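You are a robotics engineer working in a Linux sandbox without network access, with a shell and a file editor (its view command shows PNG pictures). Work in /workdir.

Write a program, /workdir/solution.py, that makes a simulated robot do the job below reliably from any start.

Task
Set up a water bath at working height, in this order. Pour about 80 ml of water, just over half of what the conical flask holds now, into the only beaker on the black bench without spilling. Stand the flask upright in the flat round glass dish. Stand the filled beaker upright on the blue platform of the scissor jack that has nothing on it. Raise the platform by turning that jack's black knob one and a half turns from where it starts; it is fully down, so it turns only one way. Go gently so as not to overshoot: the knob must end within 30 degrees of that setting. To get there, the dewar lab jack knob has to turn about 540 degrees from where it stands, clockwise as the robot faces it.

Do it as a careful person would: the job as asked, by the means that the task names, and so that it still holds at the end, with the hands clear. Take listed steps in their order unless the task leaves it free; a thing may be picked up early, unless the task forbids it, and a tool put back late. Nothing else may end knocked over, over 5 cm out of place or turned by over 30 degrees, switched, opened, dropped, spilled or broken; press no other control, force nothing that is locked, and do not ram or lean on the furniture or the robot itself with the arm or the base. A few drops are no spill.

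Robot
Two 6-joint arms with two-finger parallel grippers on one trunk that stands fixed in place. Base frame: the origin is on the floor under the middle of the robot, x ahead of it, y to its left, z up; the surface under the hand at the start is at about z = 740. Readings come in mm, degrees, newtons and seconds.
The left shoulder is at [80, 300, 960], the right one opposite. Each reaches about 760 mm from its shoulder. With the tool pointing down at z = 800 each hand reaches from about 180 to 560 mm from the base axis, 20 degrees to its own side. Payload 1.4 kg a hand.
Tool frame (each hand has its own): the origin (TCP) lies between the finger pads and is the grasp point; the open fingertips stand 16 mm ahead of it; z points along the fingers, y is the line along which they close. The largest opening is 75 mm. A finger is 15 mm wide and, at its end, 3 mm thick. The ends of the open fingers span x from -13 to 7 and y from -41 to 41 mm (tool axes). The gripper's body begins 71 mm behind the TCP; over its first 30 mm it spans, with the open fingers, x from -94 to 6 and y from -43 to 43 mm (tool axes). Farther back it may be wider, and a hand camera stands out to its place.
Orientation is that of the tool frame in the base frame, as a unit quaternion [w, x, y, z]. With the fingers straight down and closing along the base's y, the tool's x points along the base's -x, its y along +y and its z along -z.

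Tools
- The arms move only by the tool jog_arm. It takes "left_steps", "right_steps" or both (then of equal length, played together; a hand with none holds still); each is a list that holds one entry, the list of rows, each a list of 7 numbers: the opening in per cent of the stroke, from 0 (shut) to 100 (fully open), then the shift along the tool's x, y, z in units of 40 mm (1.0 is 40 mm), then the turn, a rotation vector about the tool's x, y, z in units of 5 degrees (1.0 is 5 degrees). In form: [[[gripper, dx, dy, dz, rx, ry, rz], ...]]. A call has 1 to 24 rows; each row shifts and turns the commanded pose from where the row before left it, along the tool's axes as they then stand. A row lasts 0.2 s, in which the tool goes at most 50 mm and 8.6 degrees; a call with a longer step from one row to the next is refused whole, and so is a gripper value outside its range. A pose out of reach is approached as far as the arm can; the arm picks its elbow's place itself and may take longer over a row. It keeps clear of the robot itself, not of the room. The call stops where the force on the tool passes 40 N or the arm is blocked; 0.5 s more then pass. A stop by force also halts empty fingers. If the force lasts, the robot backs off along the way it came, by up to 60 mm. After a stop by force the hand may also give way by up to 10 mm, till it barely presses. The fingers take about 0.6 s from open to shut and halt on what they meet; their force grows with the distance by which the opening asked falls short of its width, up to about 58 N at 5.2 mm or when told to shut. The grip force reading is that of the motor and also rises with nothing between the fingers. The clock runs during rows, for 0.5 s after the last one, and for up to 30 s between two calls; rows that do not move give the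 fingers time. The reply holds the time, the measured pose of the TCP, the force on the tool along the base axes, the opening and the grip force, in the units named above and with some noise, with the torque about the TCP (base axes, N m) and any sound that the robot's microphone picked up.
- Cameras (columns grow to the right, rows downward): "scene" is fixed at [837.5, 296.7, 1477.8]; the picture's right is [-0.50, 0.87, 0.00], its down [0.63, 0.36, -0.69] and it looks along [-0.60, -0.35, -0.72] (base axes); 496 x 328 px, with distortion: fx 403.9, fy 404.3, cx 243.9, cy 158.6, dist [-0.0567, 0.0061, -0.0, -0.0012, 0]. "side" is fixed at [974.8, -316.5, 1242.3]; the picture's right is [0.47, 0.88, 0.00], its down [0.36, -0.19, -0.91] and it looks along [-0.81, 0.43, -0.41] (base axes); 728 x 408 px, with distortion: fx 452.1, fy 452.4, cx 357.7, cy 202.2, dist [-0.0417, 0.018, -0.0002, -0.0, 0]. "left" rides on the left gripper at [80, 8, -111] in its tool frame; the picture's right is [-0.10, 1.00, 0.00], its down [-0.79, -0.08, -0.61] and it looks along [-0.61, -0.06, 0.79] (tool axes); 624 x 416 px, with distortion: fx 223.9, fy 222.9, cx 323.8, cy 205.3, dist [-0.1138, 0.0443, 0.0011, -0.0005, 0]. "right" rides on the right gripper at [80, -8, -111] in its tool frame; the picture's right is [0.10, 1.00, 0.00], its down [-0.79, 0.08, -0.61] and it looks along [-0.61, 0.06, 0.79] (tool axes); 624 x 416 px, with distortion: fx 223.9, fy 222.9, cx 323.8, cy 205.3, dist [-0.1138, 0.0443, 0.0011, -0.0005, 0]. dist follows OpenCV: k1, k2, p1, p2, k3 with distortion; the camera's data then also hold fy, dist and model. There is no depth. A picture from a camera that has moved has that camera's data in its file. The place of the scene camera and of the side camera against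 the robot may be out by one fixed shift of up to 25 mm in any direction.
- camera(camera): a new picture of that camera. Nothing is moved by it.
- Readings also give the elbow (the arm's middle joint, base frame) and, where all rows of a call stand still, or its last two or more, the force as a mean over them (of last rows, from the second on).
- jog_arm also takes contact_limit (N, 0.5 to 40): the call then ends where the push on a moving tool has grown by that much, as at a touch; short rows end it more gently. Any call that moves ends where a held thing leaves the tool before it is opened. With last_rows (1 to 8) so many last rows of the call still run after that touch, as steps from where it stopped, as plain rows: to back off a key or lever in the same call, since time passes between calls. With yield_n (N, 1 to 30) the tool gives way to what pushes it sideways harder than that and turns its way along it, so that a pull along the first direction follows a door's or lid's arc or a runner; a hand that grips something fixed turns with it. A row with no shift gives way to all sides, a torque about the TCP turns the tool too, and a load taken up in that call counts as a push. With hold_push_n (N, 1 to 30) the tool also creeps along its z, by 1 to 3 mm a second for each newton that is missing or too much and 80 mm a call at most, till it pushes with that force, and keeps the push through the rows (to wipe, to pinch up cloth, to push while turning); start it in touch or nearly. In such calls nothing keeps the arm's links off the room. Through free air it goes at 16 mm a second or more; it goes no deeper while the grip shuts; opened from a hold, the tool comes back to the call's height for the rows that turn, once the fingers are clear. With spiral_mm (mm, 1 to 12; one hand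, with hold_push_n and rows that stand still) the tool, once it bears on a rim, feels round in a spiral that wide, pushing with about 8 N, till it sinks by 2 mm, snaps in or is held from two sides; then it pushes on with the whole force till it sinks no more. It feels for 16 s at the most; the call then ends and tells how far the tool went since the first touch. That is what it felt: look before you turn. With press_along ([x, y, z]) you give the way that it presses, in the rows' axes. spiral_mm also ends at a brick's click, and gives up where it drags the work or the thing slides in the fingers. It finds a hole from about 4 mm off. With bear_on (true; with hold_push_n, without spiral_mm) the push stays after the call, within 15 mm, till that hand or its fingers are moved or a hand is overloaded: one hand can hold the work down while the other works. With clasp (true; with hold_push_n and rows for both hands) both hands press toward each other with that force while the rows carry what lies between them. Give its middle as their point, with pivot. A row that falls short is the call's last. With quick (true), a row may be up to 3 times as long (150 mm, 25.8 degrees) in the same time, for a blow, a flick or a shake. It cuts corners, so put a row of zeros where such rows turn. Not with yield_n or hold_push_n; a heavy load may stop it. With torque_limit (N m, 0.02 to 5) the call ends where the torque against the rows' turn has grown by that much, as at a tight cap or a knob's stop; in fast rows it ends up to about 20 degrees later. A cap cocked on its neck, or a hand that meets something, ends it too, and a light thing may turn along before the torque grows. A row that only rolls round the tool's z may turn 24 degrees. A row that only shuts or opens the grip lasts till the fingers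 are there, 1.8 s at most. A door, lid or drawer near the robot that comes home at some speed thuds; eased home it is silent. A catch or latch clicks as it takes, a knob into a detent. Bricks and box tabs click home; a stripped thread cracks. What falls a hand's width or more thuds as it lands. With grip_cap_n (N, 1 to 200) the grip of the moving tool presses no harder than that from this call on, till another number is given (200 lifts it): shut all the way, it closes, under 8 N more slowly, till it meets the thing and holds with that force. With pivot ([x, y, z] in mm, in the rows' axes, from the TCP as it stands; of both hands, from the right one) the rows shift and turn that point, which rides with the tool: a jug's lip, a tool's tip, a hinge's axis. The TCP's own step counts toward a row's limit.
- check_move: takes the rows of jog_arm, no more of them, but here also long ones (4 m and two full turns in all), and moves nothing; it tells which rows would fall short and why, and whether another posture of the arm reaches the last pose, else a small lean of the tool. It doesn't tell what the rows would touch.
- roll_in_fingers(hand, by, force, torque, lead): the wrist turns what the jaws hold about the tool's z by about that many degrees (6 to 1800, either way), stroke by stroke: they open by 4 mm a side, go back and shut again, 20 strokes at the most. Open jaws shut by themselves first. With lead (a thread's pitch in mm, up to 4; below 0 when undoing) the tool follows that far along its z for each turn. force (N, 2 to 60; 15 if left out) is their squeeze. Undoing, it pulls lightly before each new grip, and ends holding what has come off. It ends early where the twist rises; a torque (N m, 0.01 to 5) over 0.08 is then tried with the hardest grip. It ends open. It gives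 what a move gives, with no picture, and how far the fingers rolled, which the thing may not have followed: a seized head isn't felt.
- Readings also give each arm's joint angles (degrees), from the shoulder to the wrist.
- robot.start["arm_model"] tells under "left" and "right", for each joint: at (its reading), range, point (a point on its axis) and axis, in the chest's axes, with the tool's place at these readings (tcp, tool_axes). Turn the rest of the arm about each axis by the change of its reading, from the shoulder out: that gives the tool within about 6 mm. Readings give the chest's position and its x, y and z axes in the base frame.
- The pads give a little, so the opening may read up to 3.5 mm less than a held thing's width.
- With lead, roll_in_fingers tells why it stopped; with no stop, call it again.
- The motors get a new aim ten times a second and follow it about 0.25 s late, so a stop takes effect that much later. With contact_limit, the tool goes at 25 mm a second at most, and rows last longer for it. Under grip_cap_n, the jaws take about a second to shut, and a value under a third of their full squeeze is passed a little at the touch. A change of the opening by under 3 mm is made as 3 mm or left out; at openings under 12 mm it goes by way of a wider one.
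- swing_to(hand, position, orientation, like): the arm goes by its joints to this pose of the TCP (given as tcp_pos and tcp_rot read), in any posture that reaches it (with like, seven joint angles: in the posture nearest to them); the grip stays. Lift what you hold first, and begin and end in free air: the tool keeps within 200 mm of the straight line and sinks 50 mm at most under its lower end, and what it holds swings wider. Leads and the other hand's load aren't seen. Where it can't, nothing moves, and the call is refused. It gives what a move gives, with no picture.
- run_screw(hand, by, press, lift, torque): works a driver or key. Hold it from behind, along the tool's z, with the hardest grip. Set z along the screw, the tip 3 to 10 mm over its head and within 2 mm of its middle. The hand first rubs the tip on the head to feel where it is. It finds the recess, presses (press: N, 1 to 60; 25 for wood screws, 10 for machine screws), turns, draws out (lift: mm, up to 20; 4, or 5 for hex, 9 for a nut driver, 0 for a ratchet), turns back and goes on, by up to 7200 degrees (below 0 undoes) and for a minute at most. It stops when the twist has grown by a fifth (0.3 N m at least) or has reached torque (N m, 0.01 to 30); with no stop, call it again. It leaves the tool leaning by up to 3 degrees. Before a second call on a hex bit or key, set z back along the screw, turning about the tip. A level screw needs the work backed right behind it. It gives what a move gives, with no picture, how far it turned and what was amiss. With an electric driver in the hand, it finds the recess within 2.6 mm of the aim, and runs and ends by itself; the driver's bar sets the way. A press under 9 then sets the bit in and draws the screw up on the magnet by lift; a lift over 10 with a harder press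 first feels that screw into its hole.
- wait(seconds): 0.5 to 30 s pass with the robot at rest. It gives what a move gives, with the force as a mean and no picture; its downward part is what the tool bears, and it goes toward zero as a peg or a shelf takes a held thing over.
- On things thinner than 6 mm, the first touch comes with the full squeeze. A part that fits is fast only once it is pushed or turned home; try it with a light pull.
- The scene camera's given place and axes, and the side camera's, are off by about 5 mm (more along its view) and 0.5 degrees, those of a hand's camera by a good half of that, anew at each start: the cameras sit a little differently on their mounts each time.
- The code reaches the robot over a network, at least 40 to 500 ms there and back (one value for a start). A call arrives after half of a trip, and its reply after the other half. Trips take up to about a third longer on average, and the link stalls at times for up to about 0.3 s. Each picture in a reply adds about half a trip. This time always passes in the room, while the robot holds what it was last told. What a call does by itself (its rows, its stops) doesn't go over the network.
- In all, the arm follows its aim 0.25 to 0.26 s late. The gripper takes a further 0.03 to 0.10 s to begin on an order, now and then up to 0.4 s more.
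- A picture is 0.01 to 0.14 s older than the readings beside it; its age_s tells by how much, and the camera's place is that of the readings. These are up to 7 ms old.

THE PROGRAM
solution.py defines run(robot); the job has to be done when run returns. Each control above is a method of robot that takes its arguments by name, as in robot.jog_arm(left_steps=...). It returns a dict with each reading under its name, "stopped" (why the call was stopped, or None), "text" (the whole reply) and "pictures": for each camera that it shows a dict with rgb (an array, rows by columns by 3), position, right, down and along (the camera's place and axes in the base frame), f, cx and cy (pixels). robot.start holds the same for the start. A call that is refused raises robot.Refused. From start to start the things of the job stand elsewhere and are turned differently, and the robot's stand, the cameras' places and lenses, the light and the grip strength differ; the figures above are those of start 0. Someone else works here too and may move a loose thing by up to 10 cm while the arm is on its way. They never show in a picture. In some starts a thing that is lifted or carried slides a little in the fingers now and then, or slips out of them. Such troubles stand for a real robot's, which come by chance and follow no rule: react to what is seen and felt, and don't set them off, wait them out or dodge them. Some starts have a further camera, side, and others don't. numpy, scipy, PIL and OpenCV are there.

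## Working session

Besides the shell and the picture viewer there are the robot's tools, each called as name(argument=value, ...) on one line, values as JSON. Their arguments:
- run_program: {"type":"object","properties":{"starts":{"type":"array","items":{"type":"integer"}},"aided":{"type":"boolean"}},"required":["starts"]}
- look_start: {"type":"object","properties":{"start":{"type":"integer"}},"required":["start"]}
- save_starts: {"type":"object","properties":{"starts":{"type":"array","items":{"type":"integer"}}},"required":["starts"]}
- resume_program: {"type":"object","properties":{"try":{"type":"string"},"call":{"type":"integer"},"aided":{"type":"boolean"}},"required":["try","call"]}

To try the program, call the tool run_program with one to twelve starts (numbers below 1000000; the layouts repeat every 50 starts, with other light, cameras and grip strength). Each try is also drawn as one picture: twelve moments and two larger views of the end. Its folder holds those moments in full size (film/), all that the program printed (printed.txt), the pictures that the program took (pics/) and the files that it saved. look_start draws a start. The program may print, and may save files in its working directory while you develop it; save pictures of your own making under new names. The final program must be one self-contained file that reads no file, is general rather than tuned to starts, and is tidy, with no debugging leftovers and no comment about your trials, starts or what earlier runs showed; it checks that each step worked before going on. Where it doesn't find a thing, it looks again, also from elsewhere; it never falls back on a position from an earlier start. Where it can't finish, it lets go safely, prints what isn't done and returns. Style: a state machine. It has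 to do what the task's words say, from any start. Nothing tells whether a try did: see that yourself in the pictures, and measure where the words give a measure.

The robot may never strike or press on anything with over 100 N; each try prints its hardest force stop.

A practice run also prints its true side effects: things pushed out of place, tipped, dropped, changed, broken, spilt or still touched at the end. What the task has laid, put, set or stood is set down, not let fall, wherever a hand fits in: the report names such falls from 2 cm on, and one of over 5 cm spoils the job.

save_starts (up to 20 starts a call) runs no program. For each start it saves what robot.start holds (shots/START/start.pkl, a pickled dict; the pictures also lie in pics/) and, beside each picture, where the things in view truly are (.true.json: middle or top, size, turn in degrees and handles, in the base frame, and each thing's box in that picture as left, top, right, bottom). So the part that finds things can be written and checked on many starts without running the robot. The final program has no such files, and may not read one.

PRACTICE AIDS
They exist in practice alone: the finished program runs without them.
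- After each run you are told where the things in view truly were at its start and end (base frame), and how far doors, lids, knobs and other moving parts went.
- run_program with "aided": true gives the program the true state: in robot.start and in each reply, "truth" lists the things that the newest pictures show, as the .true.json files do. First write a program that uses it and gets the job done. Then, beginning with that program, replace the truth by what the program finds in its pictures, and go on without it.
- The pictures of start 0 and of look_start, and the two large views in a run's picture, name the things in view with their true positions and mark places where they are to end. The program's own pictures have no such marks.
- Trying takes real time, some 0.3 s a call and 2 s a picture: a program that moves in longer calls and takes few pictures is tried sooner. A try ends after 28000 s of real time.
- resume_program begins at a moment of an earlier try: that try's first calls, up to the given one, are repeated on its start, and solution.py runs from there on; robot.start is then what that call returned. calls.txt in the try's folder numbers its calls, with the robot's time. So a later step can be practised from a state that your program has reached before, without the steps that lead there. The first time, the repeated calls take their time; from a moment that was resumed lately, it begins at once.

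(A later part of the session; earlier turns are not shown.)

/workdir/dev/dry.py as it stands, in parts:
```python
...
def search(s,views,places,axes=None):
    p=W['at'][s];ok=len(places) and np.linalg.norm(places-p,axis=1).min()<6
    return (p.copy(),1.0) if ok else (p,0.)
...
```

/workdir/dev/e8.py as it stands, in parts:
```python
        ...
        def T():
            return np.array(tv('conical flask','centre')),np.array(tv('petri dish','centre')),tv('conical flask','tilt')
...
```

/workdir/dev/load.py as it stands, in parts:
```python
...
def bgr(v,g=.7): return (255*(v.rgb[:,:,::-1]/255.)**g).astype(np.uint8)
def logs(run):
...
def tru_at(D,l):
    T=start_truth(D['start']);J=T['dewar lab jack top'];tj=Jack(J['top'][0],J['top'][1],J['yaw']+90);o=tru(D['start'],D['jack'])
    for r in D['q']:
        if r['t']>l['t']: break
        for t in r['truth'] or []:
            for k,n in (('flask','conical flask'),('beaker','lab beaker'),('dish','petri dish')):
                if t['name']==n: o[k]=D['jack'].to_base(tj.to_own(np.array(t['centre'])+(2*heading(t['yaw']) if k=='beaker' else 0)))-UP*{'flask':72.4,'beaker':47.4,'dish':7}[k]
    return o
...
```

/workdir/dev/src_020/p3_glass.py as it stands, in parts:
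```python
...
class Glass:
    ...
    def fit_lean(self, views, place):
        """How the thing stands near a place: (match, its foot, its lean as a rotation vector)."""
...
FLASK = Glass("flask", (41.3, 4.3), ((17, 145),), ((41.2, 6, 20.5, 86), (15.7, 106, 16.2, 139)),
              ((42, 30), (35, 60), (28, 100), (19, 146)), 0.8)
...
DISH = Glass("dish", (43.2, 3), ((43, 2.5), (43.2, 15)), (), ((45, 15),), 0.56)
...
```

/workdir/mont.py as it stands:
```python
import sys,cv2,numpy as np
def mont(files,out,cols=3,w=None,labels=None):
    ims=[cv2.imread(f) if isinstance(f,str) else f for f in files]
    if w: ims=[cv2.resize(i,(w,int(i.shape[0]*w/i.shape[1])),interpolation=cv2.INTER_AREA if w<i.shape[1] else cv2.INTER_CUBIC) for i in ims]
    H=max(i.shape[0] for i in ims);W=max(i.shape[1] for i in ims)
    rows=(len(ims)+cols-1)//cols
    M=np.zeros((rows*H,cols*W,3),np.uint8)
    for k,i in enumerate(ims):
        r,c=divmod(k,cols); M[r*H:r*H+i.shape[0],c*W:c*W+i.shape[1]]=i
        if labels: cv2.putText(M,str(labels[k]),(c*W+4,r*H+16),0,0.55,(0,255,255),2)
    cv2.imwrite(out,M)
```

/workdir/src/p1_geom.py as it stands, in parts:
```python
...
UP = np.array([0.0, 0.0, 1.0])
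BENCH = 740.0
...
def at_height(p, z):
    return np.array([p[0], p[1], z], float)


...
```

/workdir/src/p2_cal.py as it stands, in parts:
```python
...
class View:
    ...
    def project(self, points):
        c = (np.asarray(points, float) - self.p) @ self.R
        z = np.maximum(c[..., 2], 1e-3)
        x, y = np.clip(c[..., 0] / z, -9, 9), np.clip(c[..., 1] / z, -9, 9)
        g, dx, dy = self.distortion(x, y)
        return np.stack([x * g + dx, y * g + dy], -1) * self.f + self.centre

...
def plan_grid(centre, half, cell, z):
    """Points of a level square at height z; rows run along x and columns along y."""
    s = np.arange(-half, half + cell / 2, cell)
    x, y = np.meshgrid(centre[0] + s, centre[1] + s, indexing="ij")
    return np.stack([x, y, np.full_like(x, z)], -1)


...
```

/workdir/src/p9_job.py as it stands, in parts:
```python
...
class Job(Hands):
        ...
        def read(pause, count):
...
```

```bash
cd /workdir && cat > dev/f3.py <<'EOF'
exec(open('/workdir/dev/load.py').read())
for run in sys.argv[1:]:
    D=logs(run);L=[l for l in D['views'] if l['tag'].endswith('check_flask')];ims=[]
    for a,b in zip(L[::2],L[1::2]):
        V=[a['v'],b['v']];T=tru_at(D,b);m,p,le=FLASK.fit_lean(V,at_height(T['dish']+(T['flask']-T['dish'])*.7,750))
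        d,md=DISH.search(V,plan_grid(p,60,3.,BENCH).reshape(-1,3));ds=[DISH.search([v],plan_grid(p,60,3.,BENCH).reshape(-1,3)) for v in V]
        print(run,'%.0f'%a['t'],'true f-d',(T['flask']-T['dish']).round(),'fit m %.2f'%m,'lean',le[:2],'f-d',(p-d)[:2].round(),'%.2f'%md,'dish err',(d-T['dish'])[:2].round(),[((p-x)[:2].round().tolist(),round(y,2)) for x,y in ds])
        for v in V:
            u=v.project(T['dish']+20*UP).astype(int);im=cv2.copyMakeBorder(bgr(v,.6),80,80,80,80,0);ims.append(cv2.resize(im[u[1]+10:u[1]+150,u[0]+10:u[0]+150][::-1,::-1],None,fx=1.8,fy=1.8,interpolation=cv2.INTER_CUBIC))
    if len(ims)==10: cv2.imwrite('v/s.png',np.vstack([np.hstack(ims[i::2]) for i in (0,1)]))
EOF
python3 dev/f3.py 023_start2 023_start27 023_start31 022_start4 022_start6 021_start19
```

```text
023_start2 148 true f-d [ 0.  0. 12.] fit m 1.14 lean [ 1. -1.] f-d [2. 2.] 0.74 dish err [-0. -2.] [([-6.0, -4.0], 0.83), ([-8.0, 2.0], 0.8)]
023_start2 226 true f-d [-4. -3. 11.] fit m 1.16 lean [  7. -11.] f-d [13.  7.] 0.66 dish err [-1. -1.] [([-3.0, -2.0], 0.79), ([-4.0, 5.0], 0.82)]
023_start2 308 true f-d [-4.  1. 11.] fit m 1.12 lean [-3. -7.] f-d [ 9. -3.] 0.71 dish err [-1. -0.] [([-4.0, -4.0], 0.81), ([-5.0, 2.0], 0.81)]
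023_start2 387 true f-d [25. -5. 14.] fit m 1.11 lean [0. 2.] f-d [28. -5.] 0.69 dish err [-1. -1.] [([-7.0, -5.0], 0.83), ([-8.0, 3.0], 0.82)]
023_start2 468 true f-d [-2.  2. 12.] fit m 1.12 lean [-7. -4.] f-d [ 5. -7.] 0.74 dish err [-0. -1.] [([-8.0, -6.0], 0.8), ([-6.0, 1.0], 0.84)]
023_start27 126 true f-d [-0.  1. 12.] fit m 1.09 lean [1. 2.] f-d [-5.  0.] 0.74 dish err [3. 1.] [([-3.0, -8.0], 0.74), ([-6.0, 3.0], 1.02)]
023_start27 199 true f-d [-4. -3. 11.] fit m 0.96 lean [ 6. -7.] f-d [-5. -2.] 0.61 dish err [12.  8.] [([1.0, -6.0], 0.74), ([-6.0, -1.0], 0.96)]
023_start31 128 true f-d [-2.  2. 12.] fit m 1.13 lean [-3. -3.] f-d [ 4. -2.] 0.79 dish err [-3. -1.] [([-2.0, -10.0], 0.76), ([-3.0, -1.0], 1.0)]
023_start31 197 true f-d [-2. -4. 11.] fit m 1.00 lean [10. -5.] f-d [-2. -2.] 0.68 dish err [ 7. 12.] [([8.0, 12.0], 0.69), ([-4.0, -0.0], 0.88)]
022_start4 335 true f-d [-0. -1. 12.] fit m 1.10 lean [0. 4.] f-d [-8.  4.] 0.76 dish err [ 7. -4.] [([-7.0, -5.0], 0.92), ([-8.0, 4.0], 0.9)]
022_start6 358 true f-d [-1.  0. 12.] fit m 1.13 lean [-1.  2.] f-d [1. 0.] 0.85 dish err [-0.  1.] [([-6.0, -7.0], 0.9), ([-10.0, 1.0], 0.94)]
021_start19 322 true f-d [ 0.  0. 12.] fit m 1.10 lean [-1.  1.] f-d [ 2. -0.] 0.82 dish err [-1. -1.] [([-5.0, -8.0], 0.94), ([-9.0, 1.0], 0.88)]
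```

View /workdir/v/s.png

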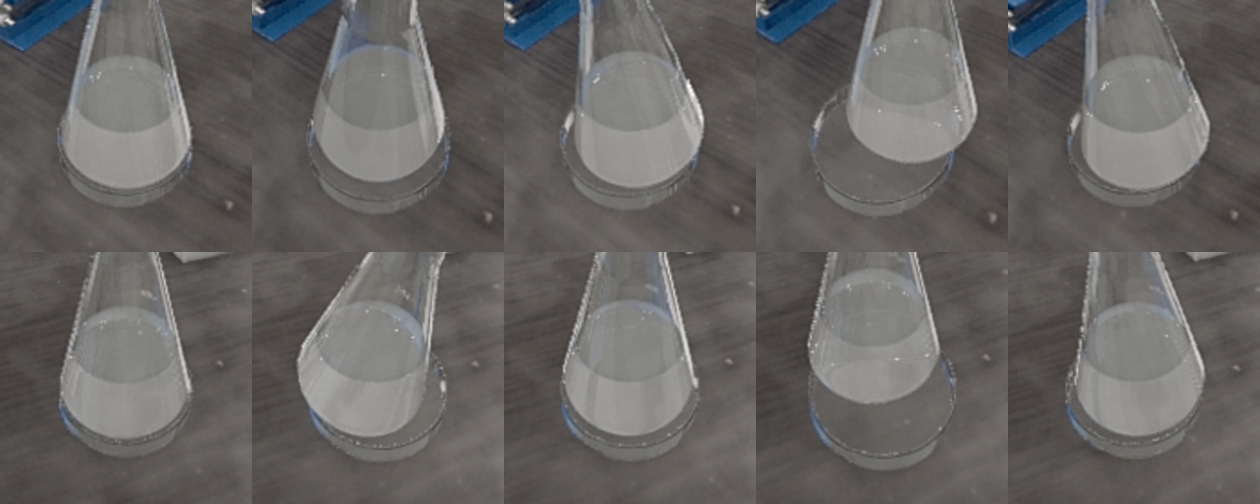

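```bash
cd /workdir && wc -l src/*.py && cat build.sh
```

```text
  166 src/p1_geom.py
  293 src/p2_cal.py
  136 src/p3_glass.py
   26 src/p4_knob.py
  166 src/p5_arm.py
  124 src/p6_plan.py
  247 src/p7_rig.py
  234 src/p8_hands.py
  448 src/p9_job.py
 1840 total
#!/bin/bash
# build.sh [experiment]   (no arg = final; 'log' = full job with logging)
cd /workdir
if [ -n "$1" ]; then cat src/p[1-9]*.py dev/devlib.py dev/trace.py dev/$1.py > solution.py; else cat src/p*.py > solution.py; fi
python3 -m py_compile solution.py
```

```bash
cd /workdir && cat src/p9_job.py
```

```text
# ---------------------------------------------------------------- the job

WANTED_ML, WANTED_TURN = 80.0, 540.0
FLASK_KG, BEAKER_KG = 0.26, 0.09  # as they stand at the start
POURING_DIPS, FLASK_DIPS, BEAKER_DIPS = (15, 25, 40), (55, 40, 70), (35, 45)
POISED = (55.0, 62.0)  # tilt and extra height at which the flask arrives over the beaker
BRIMMING, STEEPEST = 70.0, 104.0  # tilts between which the water runs
FIRST_DROP, ML_PER_DEGREE = 81.5, 10.0  # the tilt at which it starts, and how it goes on
POUR_SWEEP = ((96.0, 0.0), POISED, (80.0, 0.0), (55.0, 0.0), (68.0, 0.0))
HOOKING = ((-14, 20, 18), (-14, 8, 18), (10, 8, 18), (11.5, 4, 9), (12.5, 0.5, 0))  # the foot's travel, height, tilt


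def pouring(beaker, way, grasp, tilt, higher=0.0):
    """The tool's pose with the flask's lip over the beaker, tipped toward the azimuth way[0] and spun by way[1]."""
    az, spin = way
    tip = turn(tilt * heading(az + 90))
    above_rim = np.interp(tilt, (50, 60, 70, 80, 90), (64, 49, 38, 30, 26)) + higher
    lip = beaker + (BEAKER.height + above_rim) * UP + 2 * heading(az)
    return compose((lip - tip @ (145 * UP + 16 * heading(az)), tip @ rot_z(az + spin)), invert(grasp))


def at_knob(jack, angle, side, turned=0.0, radius=28.0):
    """Tool pose with the fingers on the knob's two faces, `angle` degrees from straight above toward the jack's left."""
    outward = jack.R @ rot_x(-angle)[:, 2]
    closing = side * jack.R[:, 0]
    centre = jack.to_base([KNOB_X, 0, KNOB_Z + KNOB_RISE * turned])
    return centre + radius * outward, np.c_[np.cross(outward, closing), closing, -outward]


class Job(Hands):
    """A state machine: each state does one step, checks it, and returns the state that follows."""

    ATTEMPTS = 10

    def __init__(self, robot):
        super().__init__(robot)
        self.pourer, self.pouring_dip = "right", POURING_DIPS[0]
        self.poured, self.steepest, self.turned, self.first_phase = 0.0, 0.0, 0.0, None
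        self.open_steps = [("pouring 80 ml into the beaker", self.arrange, [FLASK, BEAKER, DISH]),
                           ("standing the flask in the dish", self.stand_flask, [FLASK, BEAKER, DISH]),
                           ("standing the beaker on the jack", self.stand_beaker, [BEAKER]),
                           ("turning the knob", self.turn_knob, [])]

    @property
    def helper(self):
        return OTHER[self.pourer]

    def run(self):
        state, troubles = self.prepare, 0
        while state is not None:
            try:
                state = state()
            except (Trouble, self.robot.Refused) as trouble:
                print("Trouble:", trouble)
                troubles += 1
                state = self.recover if troubles < self.ATTEMPTS else None
        self.withdraw()
        for name, *_ in self.open_steps:
            print("Not done:", name)

    # ---- states

    def prepare(self):
        self.find_jack()
        self.survey([FLASK, BEAKER, DISH])
        self.pourer = "left" if self.jack.to_own(self.places[FLASK])[1] > 0 else "right"
        return self.next_step

    def next_step(self):
        return self.open_steps[0][1] if self.open_steps else None

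    def step_done(self):
        del self.open_steps[0]
        return self.next_step

    def recover(self):
        """Frees the hands and takes stock of the bench again."""
        if self.calibration.jack is None:
            return self.prepare
        for hand in SIDE:
            self.free_hand(hand)
        for hand in SIDE:
            self.park(hand)
        loose = self.open_steps[0][2]
        if loose and all(self.places.get(thing, BENCH * UP)[2] == BENCH for thing in loose):
            self.survey(loose)
        return self.next_step

    def arrange(self):
        """Sees that the beaker stands where the flask can be tipped over it."""
        self.pourer, self.pouring_dip, _ = self.plan_transfer(FLASK, [self.places[FLASK]], [self.pourer, self.helper], POURING_DIPS)
        grasp, place = nominal_grasp(FLASK, self.pouring_dip), self.locate(BEAKER, self.helper)
        if place[2] == BENCH and self.plan_pour(place, grasp, 9):
            return self.pour
        hand, dip, _ = self.plan_transfer(BEAKER, [place], [self.helper], BEAKER_DIPS)
        for needed in (14, 9):
            for spot in self.spare_places(hand, BEAKER, nominal_grasp(BEAKER, dip), place, needed):
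                if self.plan_pour(spot, grasp, needed):
                    self.take(hand, BEAKER, dip, BEAKER_KG + self.poured / 1000)
                    self.stand(hand, spot)
                    self.locate(BEAKER, hand)
                    return self.pour
        raise Trouble("there is no place to pour")

    def pour(self):
        arm, watcher = self.arms[self.pourer], self.arms[self.helper]
        if arm.thing is None:
            self.take(self.pourer, FLASK, self.pouring_dip, FLASK_KG - self.poured / 1000)
        known = self.places[BEAKER]
        plan = self.plan_pour(known, arm.grasp, 9) or self.plan_pour(known, arm.grasp, 3)
        if not plan:
            return self.put_flask_back
        way, watch = plan
        self.go(self.helper, watch)
        self.carry(self.pourer, pouring(known, way, arm.grasp, *POISED))
        self.check_grip(self.pourer)
        beaker = self.spot(BEAKER, watcher.look())
        if beaker is None or apart(beaker, known) > 8:
            self.locate(BEAKER, self.helper)
            return self.pour
        self.places[BEAKER] = beaker
        try:
            filled = self.fill(beaker, way)
        finally:
            self.tip_to(beaker, way, POISED[0], 2.5)
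            arm.move(pouring(beaker, way, arm.grasp, *POISED), 12)
            self.allow_for_sinking(way)
        if not filled:
            return self.pour
        self.step_done()
        return self.put_flask_back

    def put_flask_back(self):
        """Stands the flask where it can be taken again with steep fingers."""
        steep = nominal_grasp(FLASK, FLASK_DIPS[0])
        self.put_back(self.pourer, lambda place: self.plan_grip(self.pourer, FLASK, place, steep)[1] > 6)
        return self.next_step

    def stand_flask(self):
        """Takes the flask anew with steep fingers, so that the camera shows its foot, and feels it into the dish."""
        self.park(self.helper)
        if self.places[FLASK][2] == BENCH + IN_DISH and FLASK not in self.leans:
            return self.check_flask
        dish = self.places[DISH] if FLASK in self.leans else self.locate(DISH, self.pourer)
        hand, dip, _ = self.plan_transfer(FLASK, [dish + IN_DISH * UP], [self.pourer, self.helper], FLASK_DIPS)
        self.take(hand, FLASK, dip, FLASK_KG - self.poured / 1000)
        self.seat_flask(hand, self.aim_at_dish(hand))
        return self.check_flask

    def check_flask(self):
        foot = self.places[FLASK]
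        views = [self.look_at(self.pourer, foot + 40 * UP, swing, 45, 260) for swing in (-25, 30)]
        match, place, lean = FLASK.fit_lean(list(filter(None, views)), foot)
        if match < FLASK.threshold:
            self.places[FLASK] = at_height(foot, BENCH)
            raise Trouble("the flask is not seen in the dish")
        if np.linalg.norm(lean) > 4.5:
            self.places[FLASK], self.leans[FLASK] = place - 1.5 * UP, lean
            raise Trouble("the flask leans in the dish")
        self.park(self.pourer)
        return self.step_done

    def stand_beaker(self):
        if self.well_on_platform(self.locate(BEAKER, self.helper)):
            return self.check_beaker
        toward = unit(at_height(arm_root(self.helper) - self.jack.origin, 0))
        goals = [at_height(self.jack.origin + offset * toward, PLATE_TOP) for offset in (0, 15, 30)]
        hand, dip, goal = self.plan_transfer(BEAKER, goals, [self.helper, self.pourer], BEAKER_DIPS)
        self.take(hand, BEAKER, dip, BEAKER_KG + self.poured / 1000)
        self.stand(hand, goal)
        return self.check_beaker

    def check_beaker(self):
        for hand, swing in itertools.product((self.helper, self.pourer), (0, 30)):
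            view = self.look_at(hand, self.places[BEAKER] + 30 * UP, swing, 45, 260)
            place = view and self.spot(BEAKER, view)
            if place is not None and self.well_on_platform(place):
                return self.step_done
        raise Trouble("the beaker is not seen on the platform")

    def well_on_platform(self, place):
        return place[2] == PLATE_TOP and (abs(self.jack.to_own(place)[:2]) < PLATE_HALF - BEAKER.radius - 10).all()

    def turn_knob(self):
        for hand in SIDE:
            self.park(hand)
        hand, side, first, last = self.plan_strokes()
        watcher, watch = self.plan_knob_view(hand, side, first, last)
        self.arms[hand].grip(34)
        for _ in range(int(1.3 * WANTED_TURN / (first - last)) + 6):
            self.go(watcher, watch)
            self.read_knob(self.arms[watcher])
            left = WANTED_TURN - self.turned
            if abs(left) < 8:
                return self.step_done
            stroke, middle = left / np.ceil(abs(left) / (first - last)), (first + last) / 2
            self.stroke(hand, side, middle + stroke / 2, middle - stroke / 2)
        raise Trouble("the knob does not follow the hand")

    def withdraw(self):
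        """Leaves both hands empty and clear, as far as that can be done safely."""
        for action, hand in itertools.product((self.free_hand, self.park) if self.open_steps else (self.park,), SIDE):
            try:
                action(hand)
            except (Trouble, self.robot.Refused) as trouble:
                print("Trouble:", trouble)

    # ---- pouring

    def plan_pour(self, beaker, grasp, needed):
        """A way of tipping the flask over a beaker, and a pose to watch it from, with this margin; or None.

        The stream runs more forward than sideways of the hand, so that it misses the lower finger.
        """
        hand, arm = self.pourer, self.arms[self.pourer]
        room = self.room(hand, [FLASK, BEAKER], PARKED)
        room.posts.append((beaker, 27, BENCH + 80))
        bearing, load = azimuth(beaker - arm_root(hand)), balls_at(FLASK.balls(), grasp)
        ways = [(bearing + side * a, -side * spin) for spin in (30, 40) for a in range(50, 141, 10) for side in (1, -1)]
        sweeps = [[pouring(beaker, way, grasp, *stage) for stage in POUR_SWEEP] for way in ways]
        margins = np.array([self.margin(hand, sweep, room, 35, load, needed) for sweep in sweeps])
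        for i in np.argsort(-np.minimum(margins, 15), kind="stable")[:8]:
            if margins[i] > needed:
                watch = self.plan_watch(beaker, np.array([np.vstack([
                    arm_balls(arm, arm.joints(pose), 35), balls_at(load, pose)]) for pose in sweeps[i]]))
                if watch is not None:
                    return ways[i], watch
        return None

    def plan_watch(self, beaker, swept):
        """A pose from which the helper's camera sees the water rise, clear of the pouring arm's sweep; or None."""
        hand, point = self.helper, beaker + 25 * UP
        room = self.room(hand, [BEAKER])
        room.posts.append((beaker, BEAKER.radius, BENCH + BEAKER.height))
        room.other_arm = np.vstack([room.other_arm, *swept])
        sight = Room(self.jack, other_arm=np.vstack(swept[[0, 2]]))
        options = []
        for az in azimuth(beaker - arm_root(hand)) + np.arange(-90, 91, 15):
            behind = np.array([[*(beaker + d * heading(az + a) + 2 * UP), 0] for d in (60, 105) for a in (-15, 15)])
            backdrop = min(sight.gaps(behind, False).min(), 0) / 2
            options += [(distance / 20 + abs(roll) / 20 + elevation / 4 - backdrop, az, elevation, distance, 25, roll)
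                        for elevation in (28, 36) for distance in (240, 280, 320) for roll in (0, -40, 40)]
        for _, *option in sorted(options):
            pose = look_pose(hand, point, *option)
            if self.margin(hand, [pose], room, enough=8) > 8:
                eye = pose[0] + pose[1] @ CAMERA_PLACE[hand]
                line = np.array([[*(point + (eye - point) * t), 15] for t in np.linspace(0.2, 0.9, 8)])
                if sight.gaps(line, False).min() > 0:
                    return pose
        return None

    def tip_to(self, beaker, way, tilt, pace):
        """Tips the flask about its lip, by `pace` degrees a row."""
        arm = self.arms[self.pourer]
        now = np.arccos(compose(arm.aim, arm.grasp)[1][2, 2]) / DEG
        stations = [pouring(beaker, way, arm.grasp, t) for t in np.linspace(now, tilt, int(abs(tilt - now) / 5) + 2)]
        self.steepest = max(self.steepest, tilt)
        arm.lead(smooth([arm.aim] + stations, 4 * pace, pace))

    def allow_for_sinking(self, way):
        """If the flask had to be tipped farther than its shape calls for, it has sunk about the pads by the difference."""
        arm = self.arms[self.pourer]
        sunk = (self.steepest - FIRST_DROP - self.poured / ML_PER_DEGREE) / np.cos(way[1] * DEG)
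        if sunk > 3:
            arm.grasp = compose((np.zeros(3), rot_y(-sunk)), arm.grasp)
        self.steepest = 0.0

    def fill(self, beaker, way):
        """Tips the flask little by little until the beaker holds enough. Returns False if the beaker is moved."""
        arm, watcher = self.arms[self.pourer], self.arms[self.helper]
        tilt = BRIMMING
        self.tip_to(beaker, way, tilt, 2.5)
        arm.settle(tolerance=3, tries=2)
        views = [watcher.glance() for _ in range(2)]
        place, match = BEAKER.refine(views, beaker)
        gauge = LevelGauge(views, place, self.poured == 0)

        def read(pause, count):
            self.robot.wait(seconds=pause)
            views = [watcher.glance() for _ in range(count)]
            if BEAKER.refine(views[-1:], place)[1] < 0.55 * BEAKER.threshold:
                return False
            self.poured = float(np.median([gauge.millilitres(view) for view in views]))
            arm.mass = FLASK_KG - self.poured / 1000
            return True

        while match > 0.7 * BEAKER.threshold and tilt < STEEPEST:
            tilt += 1.8 if self.poured == 0 else np.clip((WANTED_ML - self.poured) / 25, 0.4, 1.3)
            self.tip_to(beaker, way, tilt, 0.5)
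            if not read(*((1.0, 1) if self.poured < 45 else (2.5, 2))):
                return False
            if self.poured > WANTED_ML - 3:
                self.tip_to(beaker, way, tilt - 7, 1.5)
                if not read(5.0, 3):
                    return False
                if self.poured > WANTED_ML - 5:
                    return True
        if tilt < STEEPEST:
            return False
        raise Trouble("the water does not run")

    # ---- the dish

    def plan_dish_view(self, hand):
        """A tool pose near the dish from which the camera sees it past the held flask, or None."""
        arm, dish = self.arms[hand], self.places[DISH]
        az = self.plan_grip(hand, FLASK, dish + IN_DISH * UP, arm.grasp)[0]
        if az is None:
            raise Trouble("the dish is out of reach")
        rim = dish + np.array([50 * heading(a) for a in range(0, 360, 30)])

        def poses_of(option):
            swing, ahead, aside, height = option
            pose = holding(dish + rot_z(az + swing) @ [ahead, aside, height], az + swing, arm.grasp)
            eye = pose[0] + pose[1] @ CAMERA_PLACE[hand]
            seen = (rim - eye) @ pose[1] @ CAMERA_AXES[hand]
            seen = seen[:, :2] / seen[:, 2:]
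            clear = (seen[:, 1] > -0.95).all() and (seen[:, 1] < -0.1).all() and (abs(seen[:, 0]) < 1.2).all()
            return [pose] if clear and not Room.robot_hides(eye, dish) else [moved(pose, 1e4 * UP)]

        options = [(swing, ahead, aside, height) for height in (30, 65, 100) for swing in (0, -20, 20, -45, 45)
                   for ahead in (0, -30, -60, -90, -130) for aside in (-110, 110)]
        option, margin = self.best(hand, options, poses_of, self.room(hand, other=PARKED), arm.width, arm.load_balls, 15)
        return poses_of(option)[0] if margin >= 3 else None

    def aim_at_dish(self, hand):
        """Looks at the dish and the held flask in one picture. Returns the place to aim the flask's foot at."""
        arm = self.arms[hand]
        for _ in range(3):
            known, pose = self.places[DISH], self.plan_dish_view(hand)
            if pose is None:
                return known
            self.carry(hand, pose)
            dish = self.spot(DISH, self.check_grip(hand))
            if dish is None:
                break
            self.places[DISH] = dish
            if apart(dish, known) < 7:
                return dish
        raise Trouble("the dish is not where it was")

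    def seat_flask(self, hand, dish):
        """Dips the foot's leading edge into the dish, draws the dish along until the two are centred, and rights it."""
        arm = self.arms[hand]
        az = self.bring(hand, dish, 32)
        rim = self.touch_down(hand, dish + ON_RIM * UP, az)
        if rim is None:
            raise Trouble("the flask finds no rim")
        room = self.room(hand, [DISH])

        def poses_of(way):
            return [holding(at_height(dish + travel * heading(way), rim + height), az, arm.grasp, turn(tilt * heading(way + 90)))
                    for travel, height, tilt in HOOKING]

        ways = [az + a for a in (0, 45, -45, 90, -90, 135, -135, 180)]
        gaps = room.gaps(np.array([(*(dish + 15 * heading(way) + 8 * UP), DISH.radius) for way in ways]), False)
        way = self.best(hand, [way for way, gap in zip(ways, gaps) if gap > min(5, gaps.max() - 1)], poses_of, room, arm.width, plenty=12)[0]
        if way is None:
            raise Trouble("there is no room to tilt the flask into the dish")
        above, dipped, *onward = poses_of(way)
        arm.lead(smooth([arm.aim, holding(at_height(dish, rim + 18), az, arm.grasp), above], 6, 2.5))
        arm.move(dipped, 3)
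        arm.settle(tolerance=2.5, tries=2)
        arm.lead(smooth([arm.aim, *onward], 2.5, 1.2))
        arm.move(moved(arm.aim, -6 * UP), 1.5)
        self.places[DISH] = at_height(arm.load_pose[0], BENCH)
        self.let_go(hand, self.places[DISH] + IN_DISH * UP)

    # ---- the knob

    def plan_strokes(self):
        """The hand, the way round it is held, and the first and last angle of its longest free stroke."""
        def margin(hand, side, angle):
            room, least = self.room(hand, other=PARKED), np.inf
            for radius in (28, 55, 73):
                q = self.calibration.joints_for(hand, at_knob(self.jack, angle, side, 0, radius))
                if joint_margin(q) < 0:
                    return -1.0
                least = min(least, joint_margin(q) + 3, room.gaps(arm_balls(self.arms[hand], q, 34)[FAR_FROM_TIPS]).min())
            return least

        angles = np.arange(-50, 56, 2.5)
        margins = {way: np.array([margin(*way, angle) for angle in angles]) for way in itertools.product(SIDE, (1, -1))}
        for needed, shortest in ((8, 25), (5, 15), (2, 10)):
            runs = [(*way, angles[run.stop - 1], angles[run.start]) for way, row in margins.items()
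                    for run, in ndimage.find_objects(ndimage.label(row > needed)[0])]
            runs = [run for run in runs if run[2] - run[3] >= shortest]
            if runs:
                return max(runs, key=lambda run: run[2] - run[3])
        raise Trouble("the knob is out of reach")

    def plan_knob_view(self, hand, side, first, last):
        """The hand and pose that see the knob's face best; the idle hand has to keep clear of the strokes."""
        arm, centre, idle_room = self.arms[hand], self.jack.to_base([KNOB_FACE, 0, KNOB_Z]), self.room(OTHER[hand])
        idle_room.other_arm = np.vstack([arm_balls(arm, arm.joints(at_knob(self.jack, a, side, 0, r)), 34)
                                         for a in np.linspace(first, last, 6) for r in (28, 73)])
        options = []
        for watcher, room, bonus in ((OTHER[hand], idle_room, 0.1), (hand, None, 0.0)):
            pose = self.viewpoint(watcher, centre, self.jack.yaw, 30, 230, 30, room)
            if pose is not None:
                facing = unit(centre - pose[0] - pose[1] @ CAMERA_PLACE[watcher]) @ self.jack.R[:, 0]
                options.append((facing + bonus, watcher, pose))
        if not options:
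            raise Trouble("the knob cannot be seen")
        return max(options, key=lambda option: option[0])[1:]

    def read_knob(self, arm):
        """Corrects the count of degrees turned by where the knob's lobes are seen."""
        arm.rest(2)
        phase, match = lobe_phase(arm.glance(), self.jack, KNOB_Z + KNOB_RISE * self.turned)
        if match > 0.4:
            if self.first_phase is None:
                self.first_phase = phase - self.turned
            self.turned += wrap(phase - self.first_phase - self.turned, 360 / LOBES)

    def stroke(self, hand, side, first, last):
        """Pinches the knob's faces, swings the hand round its axis, and lets go."""
        arm = self.arms[hand]

        def pose(angle, radius=28.0, more=0.0):
            return at_knob(self.jack, angle, side, self.turned + more, radius)

        def angle_now():
            outward = -arm.pose[1][:, 2] @ self.jack.R
            return np.arctan2(outward[1], outward[2]) / DEG

        if self.at_the_knob(hand):
            arm.lead(smooth([arm.aim] + [pose(a, 55) for a in np.linspace(angle_now(), first, 6)], 15, 6))
        else:
            self.go(hand, pose(first, 73))
        arm.move(pose(first), 7)
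        arm.settle(tolerance=2.5, tries=2)
        arm.grip(0, rows=2)
        if not 10 < arm.width < 24:
            raise Trouble("the fingers missed the knob")
        before = angle_now()
        try:
            arm.lead(smooth([pose(a, more=first - a) for a in np.linspace(first, last, 13)], 10, 4))
        finally:
            self.turned += 0.97 * (before - angle_now())
        arm.grip(34, rows=2)
        arm.move(pose(last, 55), 9)


def run(robot):
    Job(robot).run()
```

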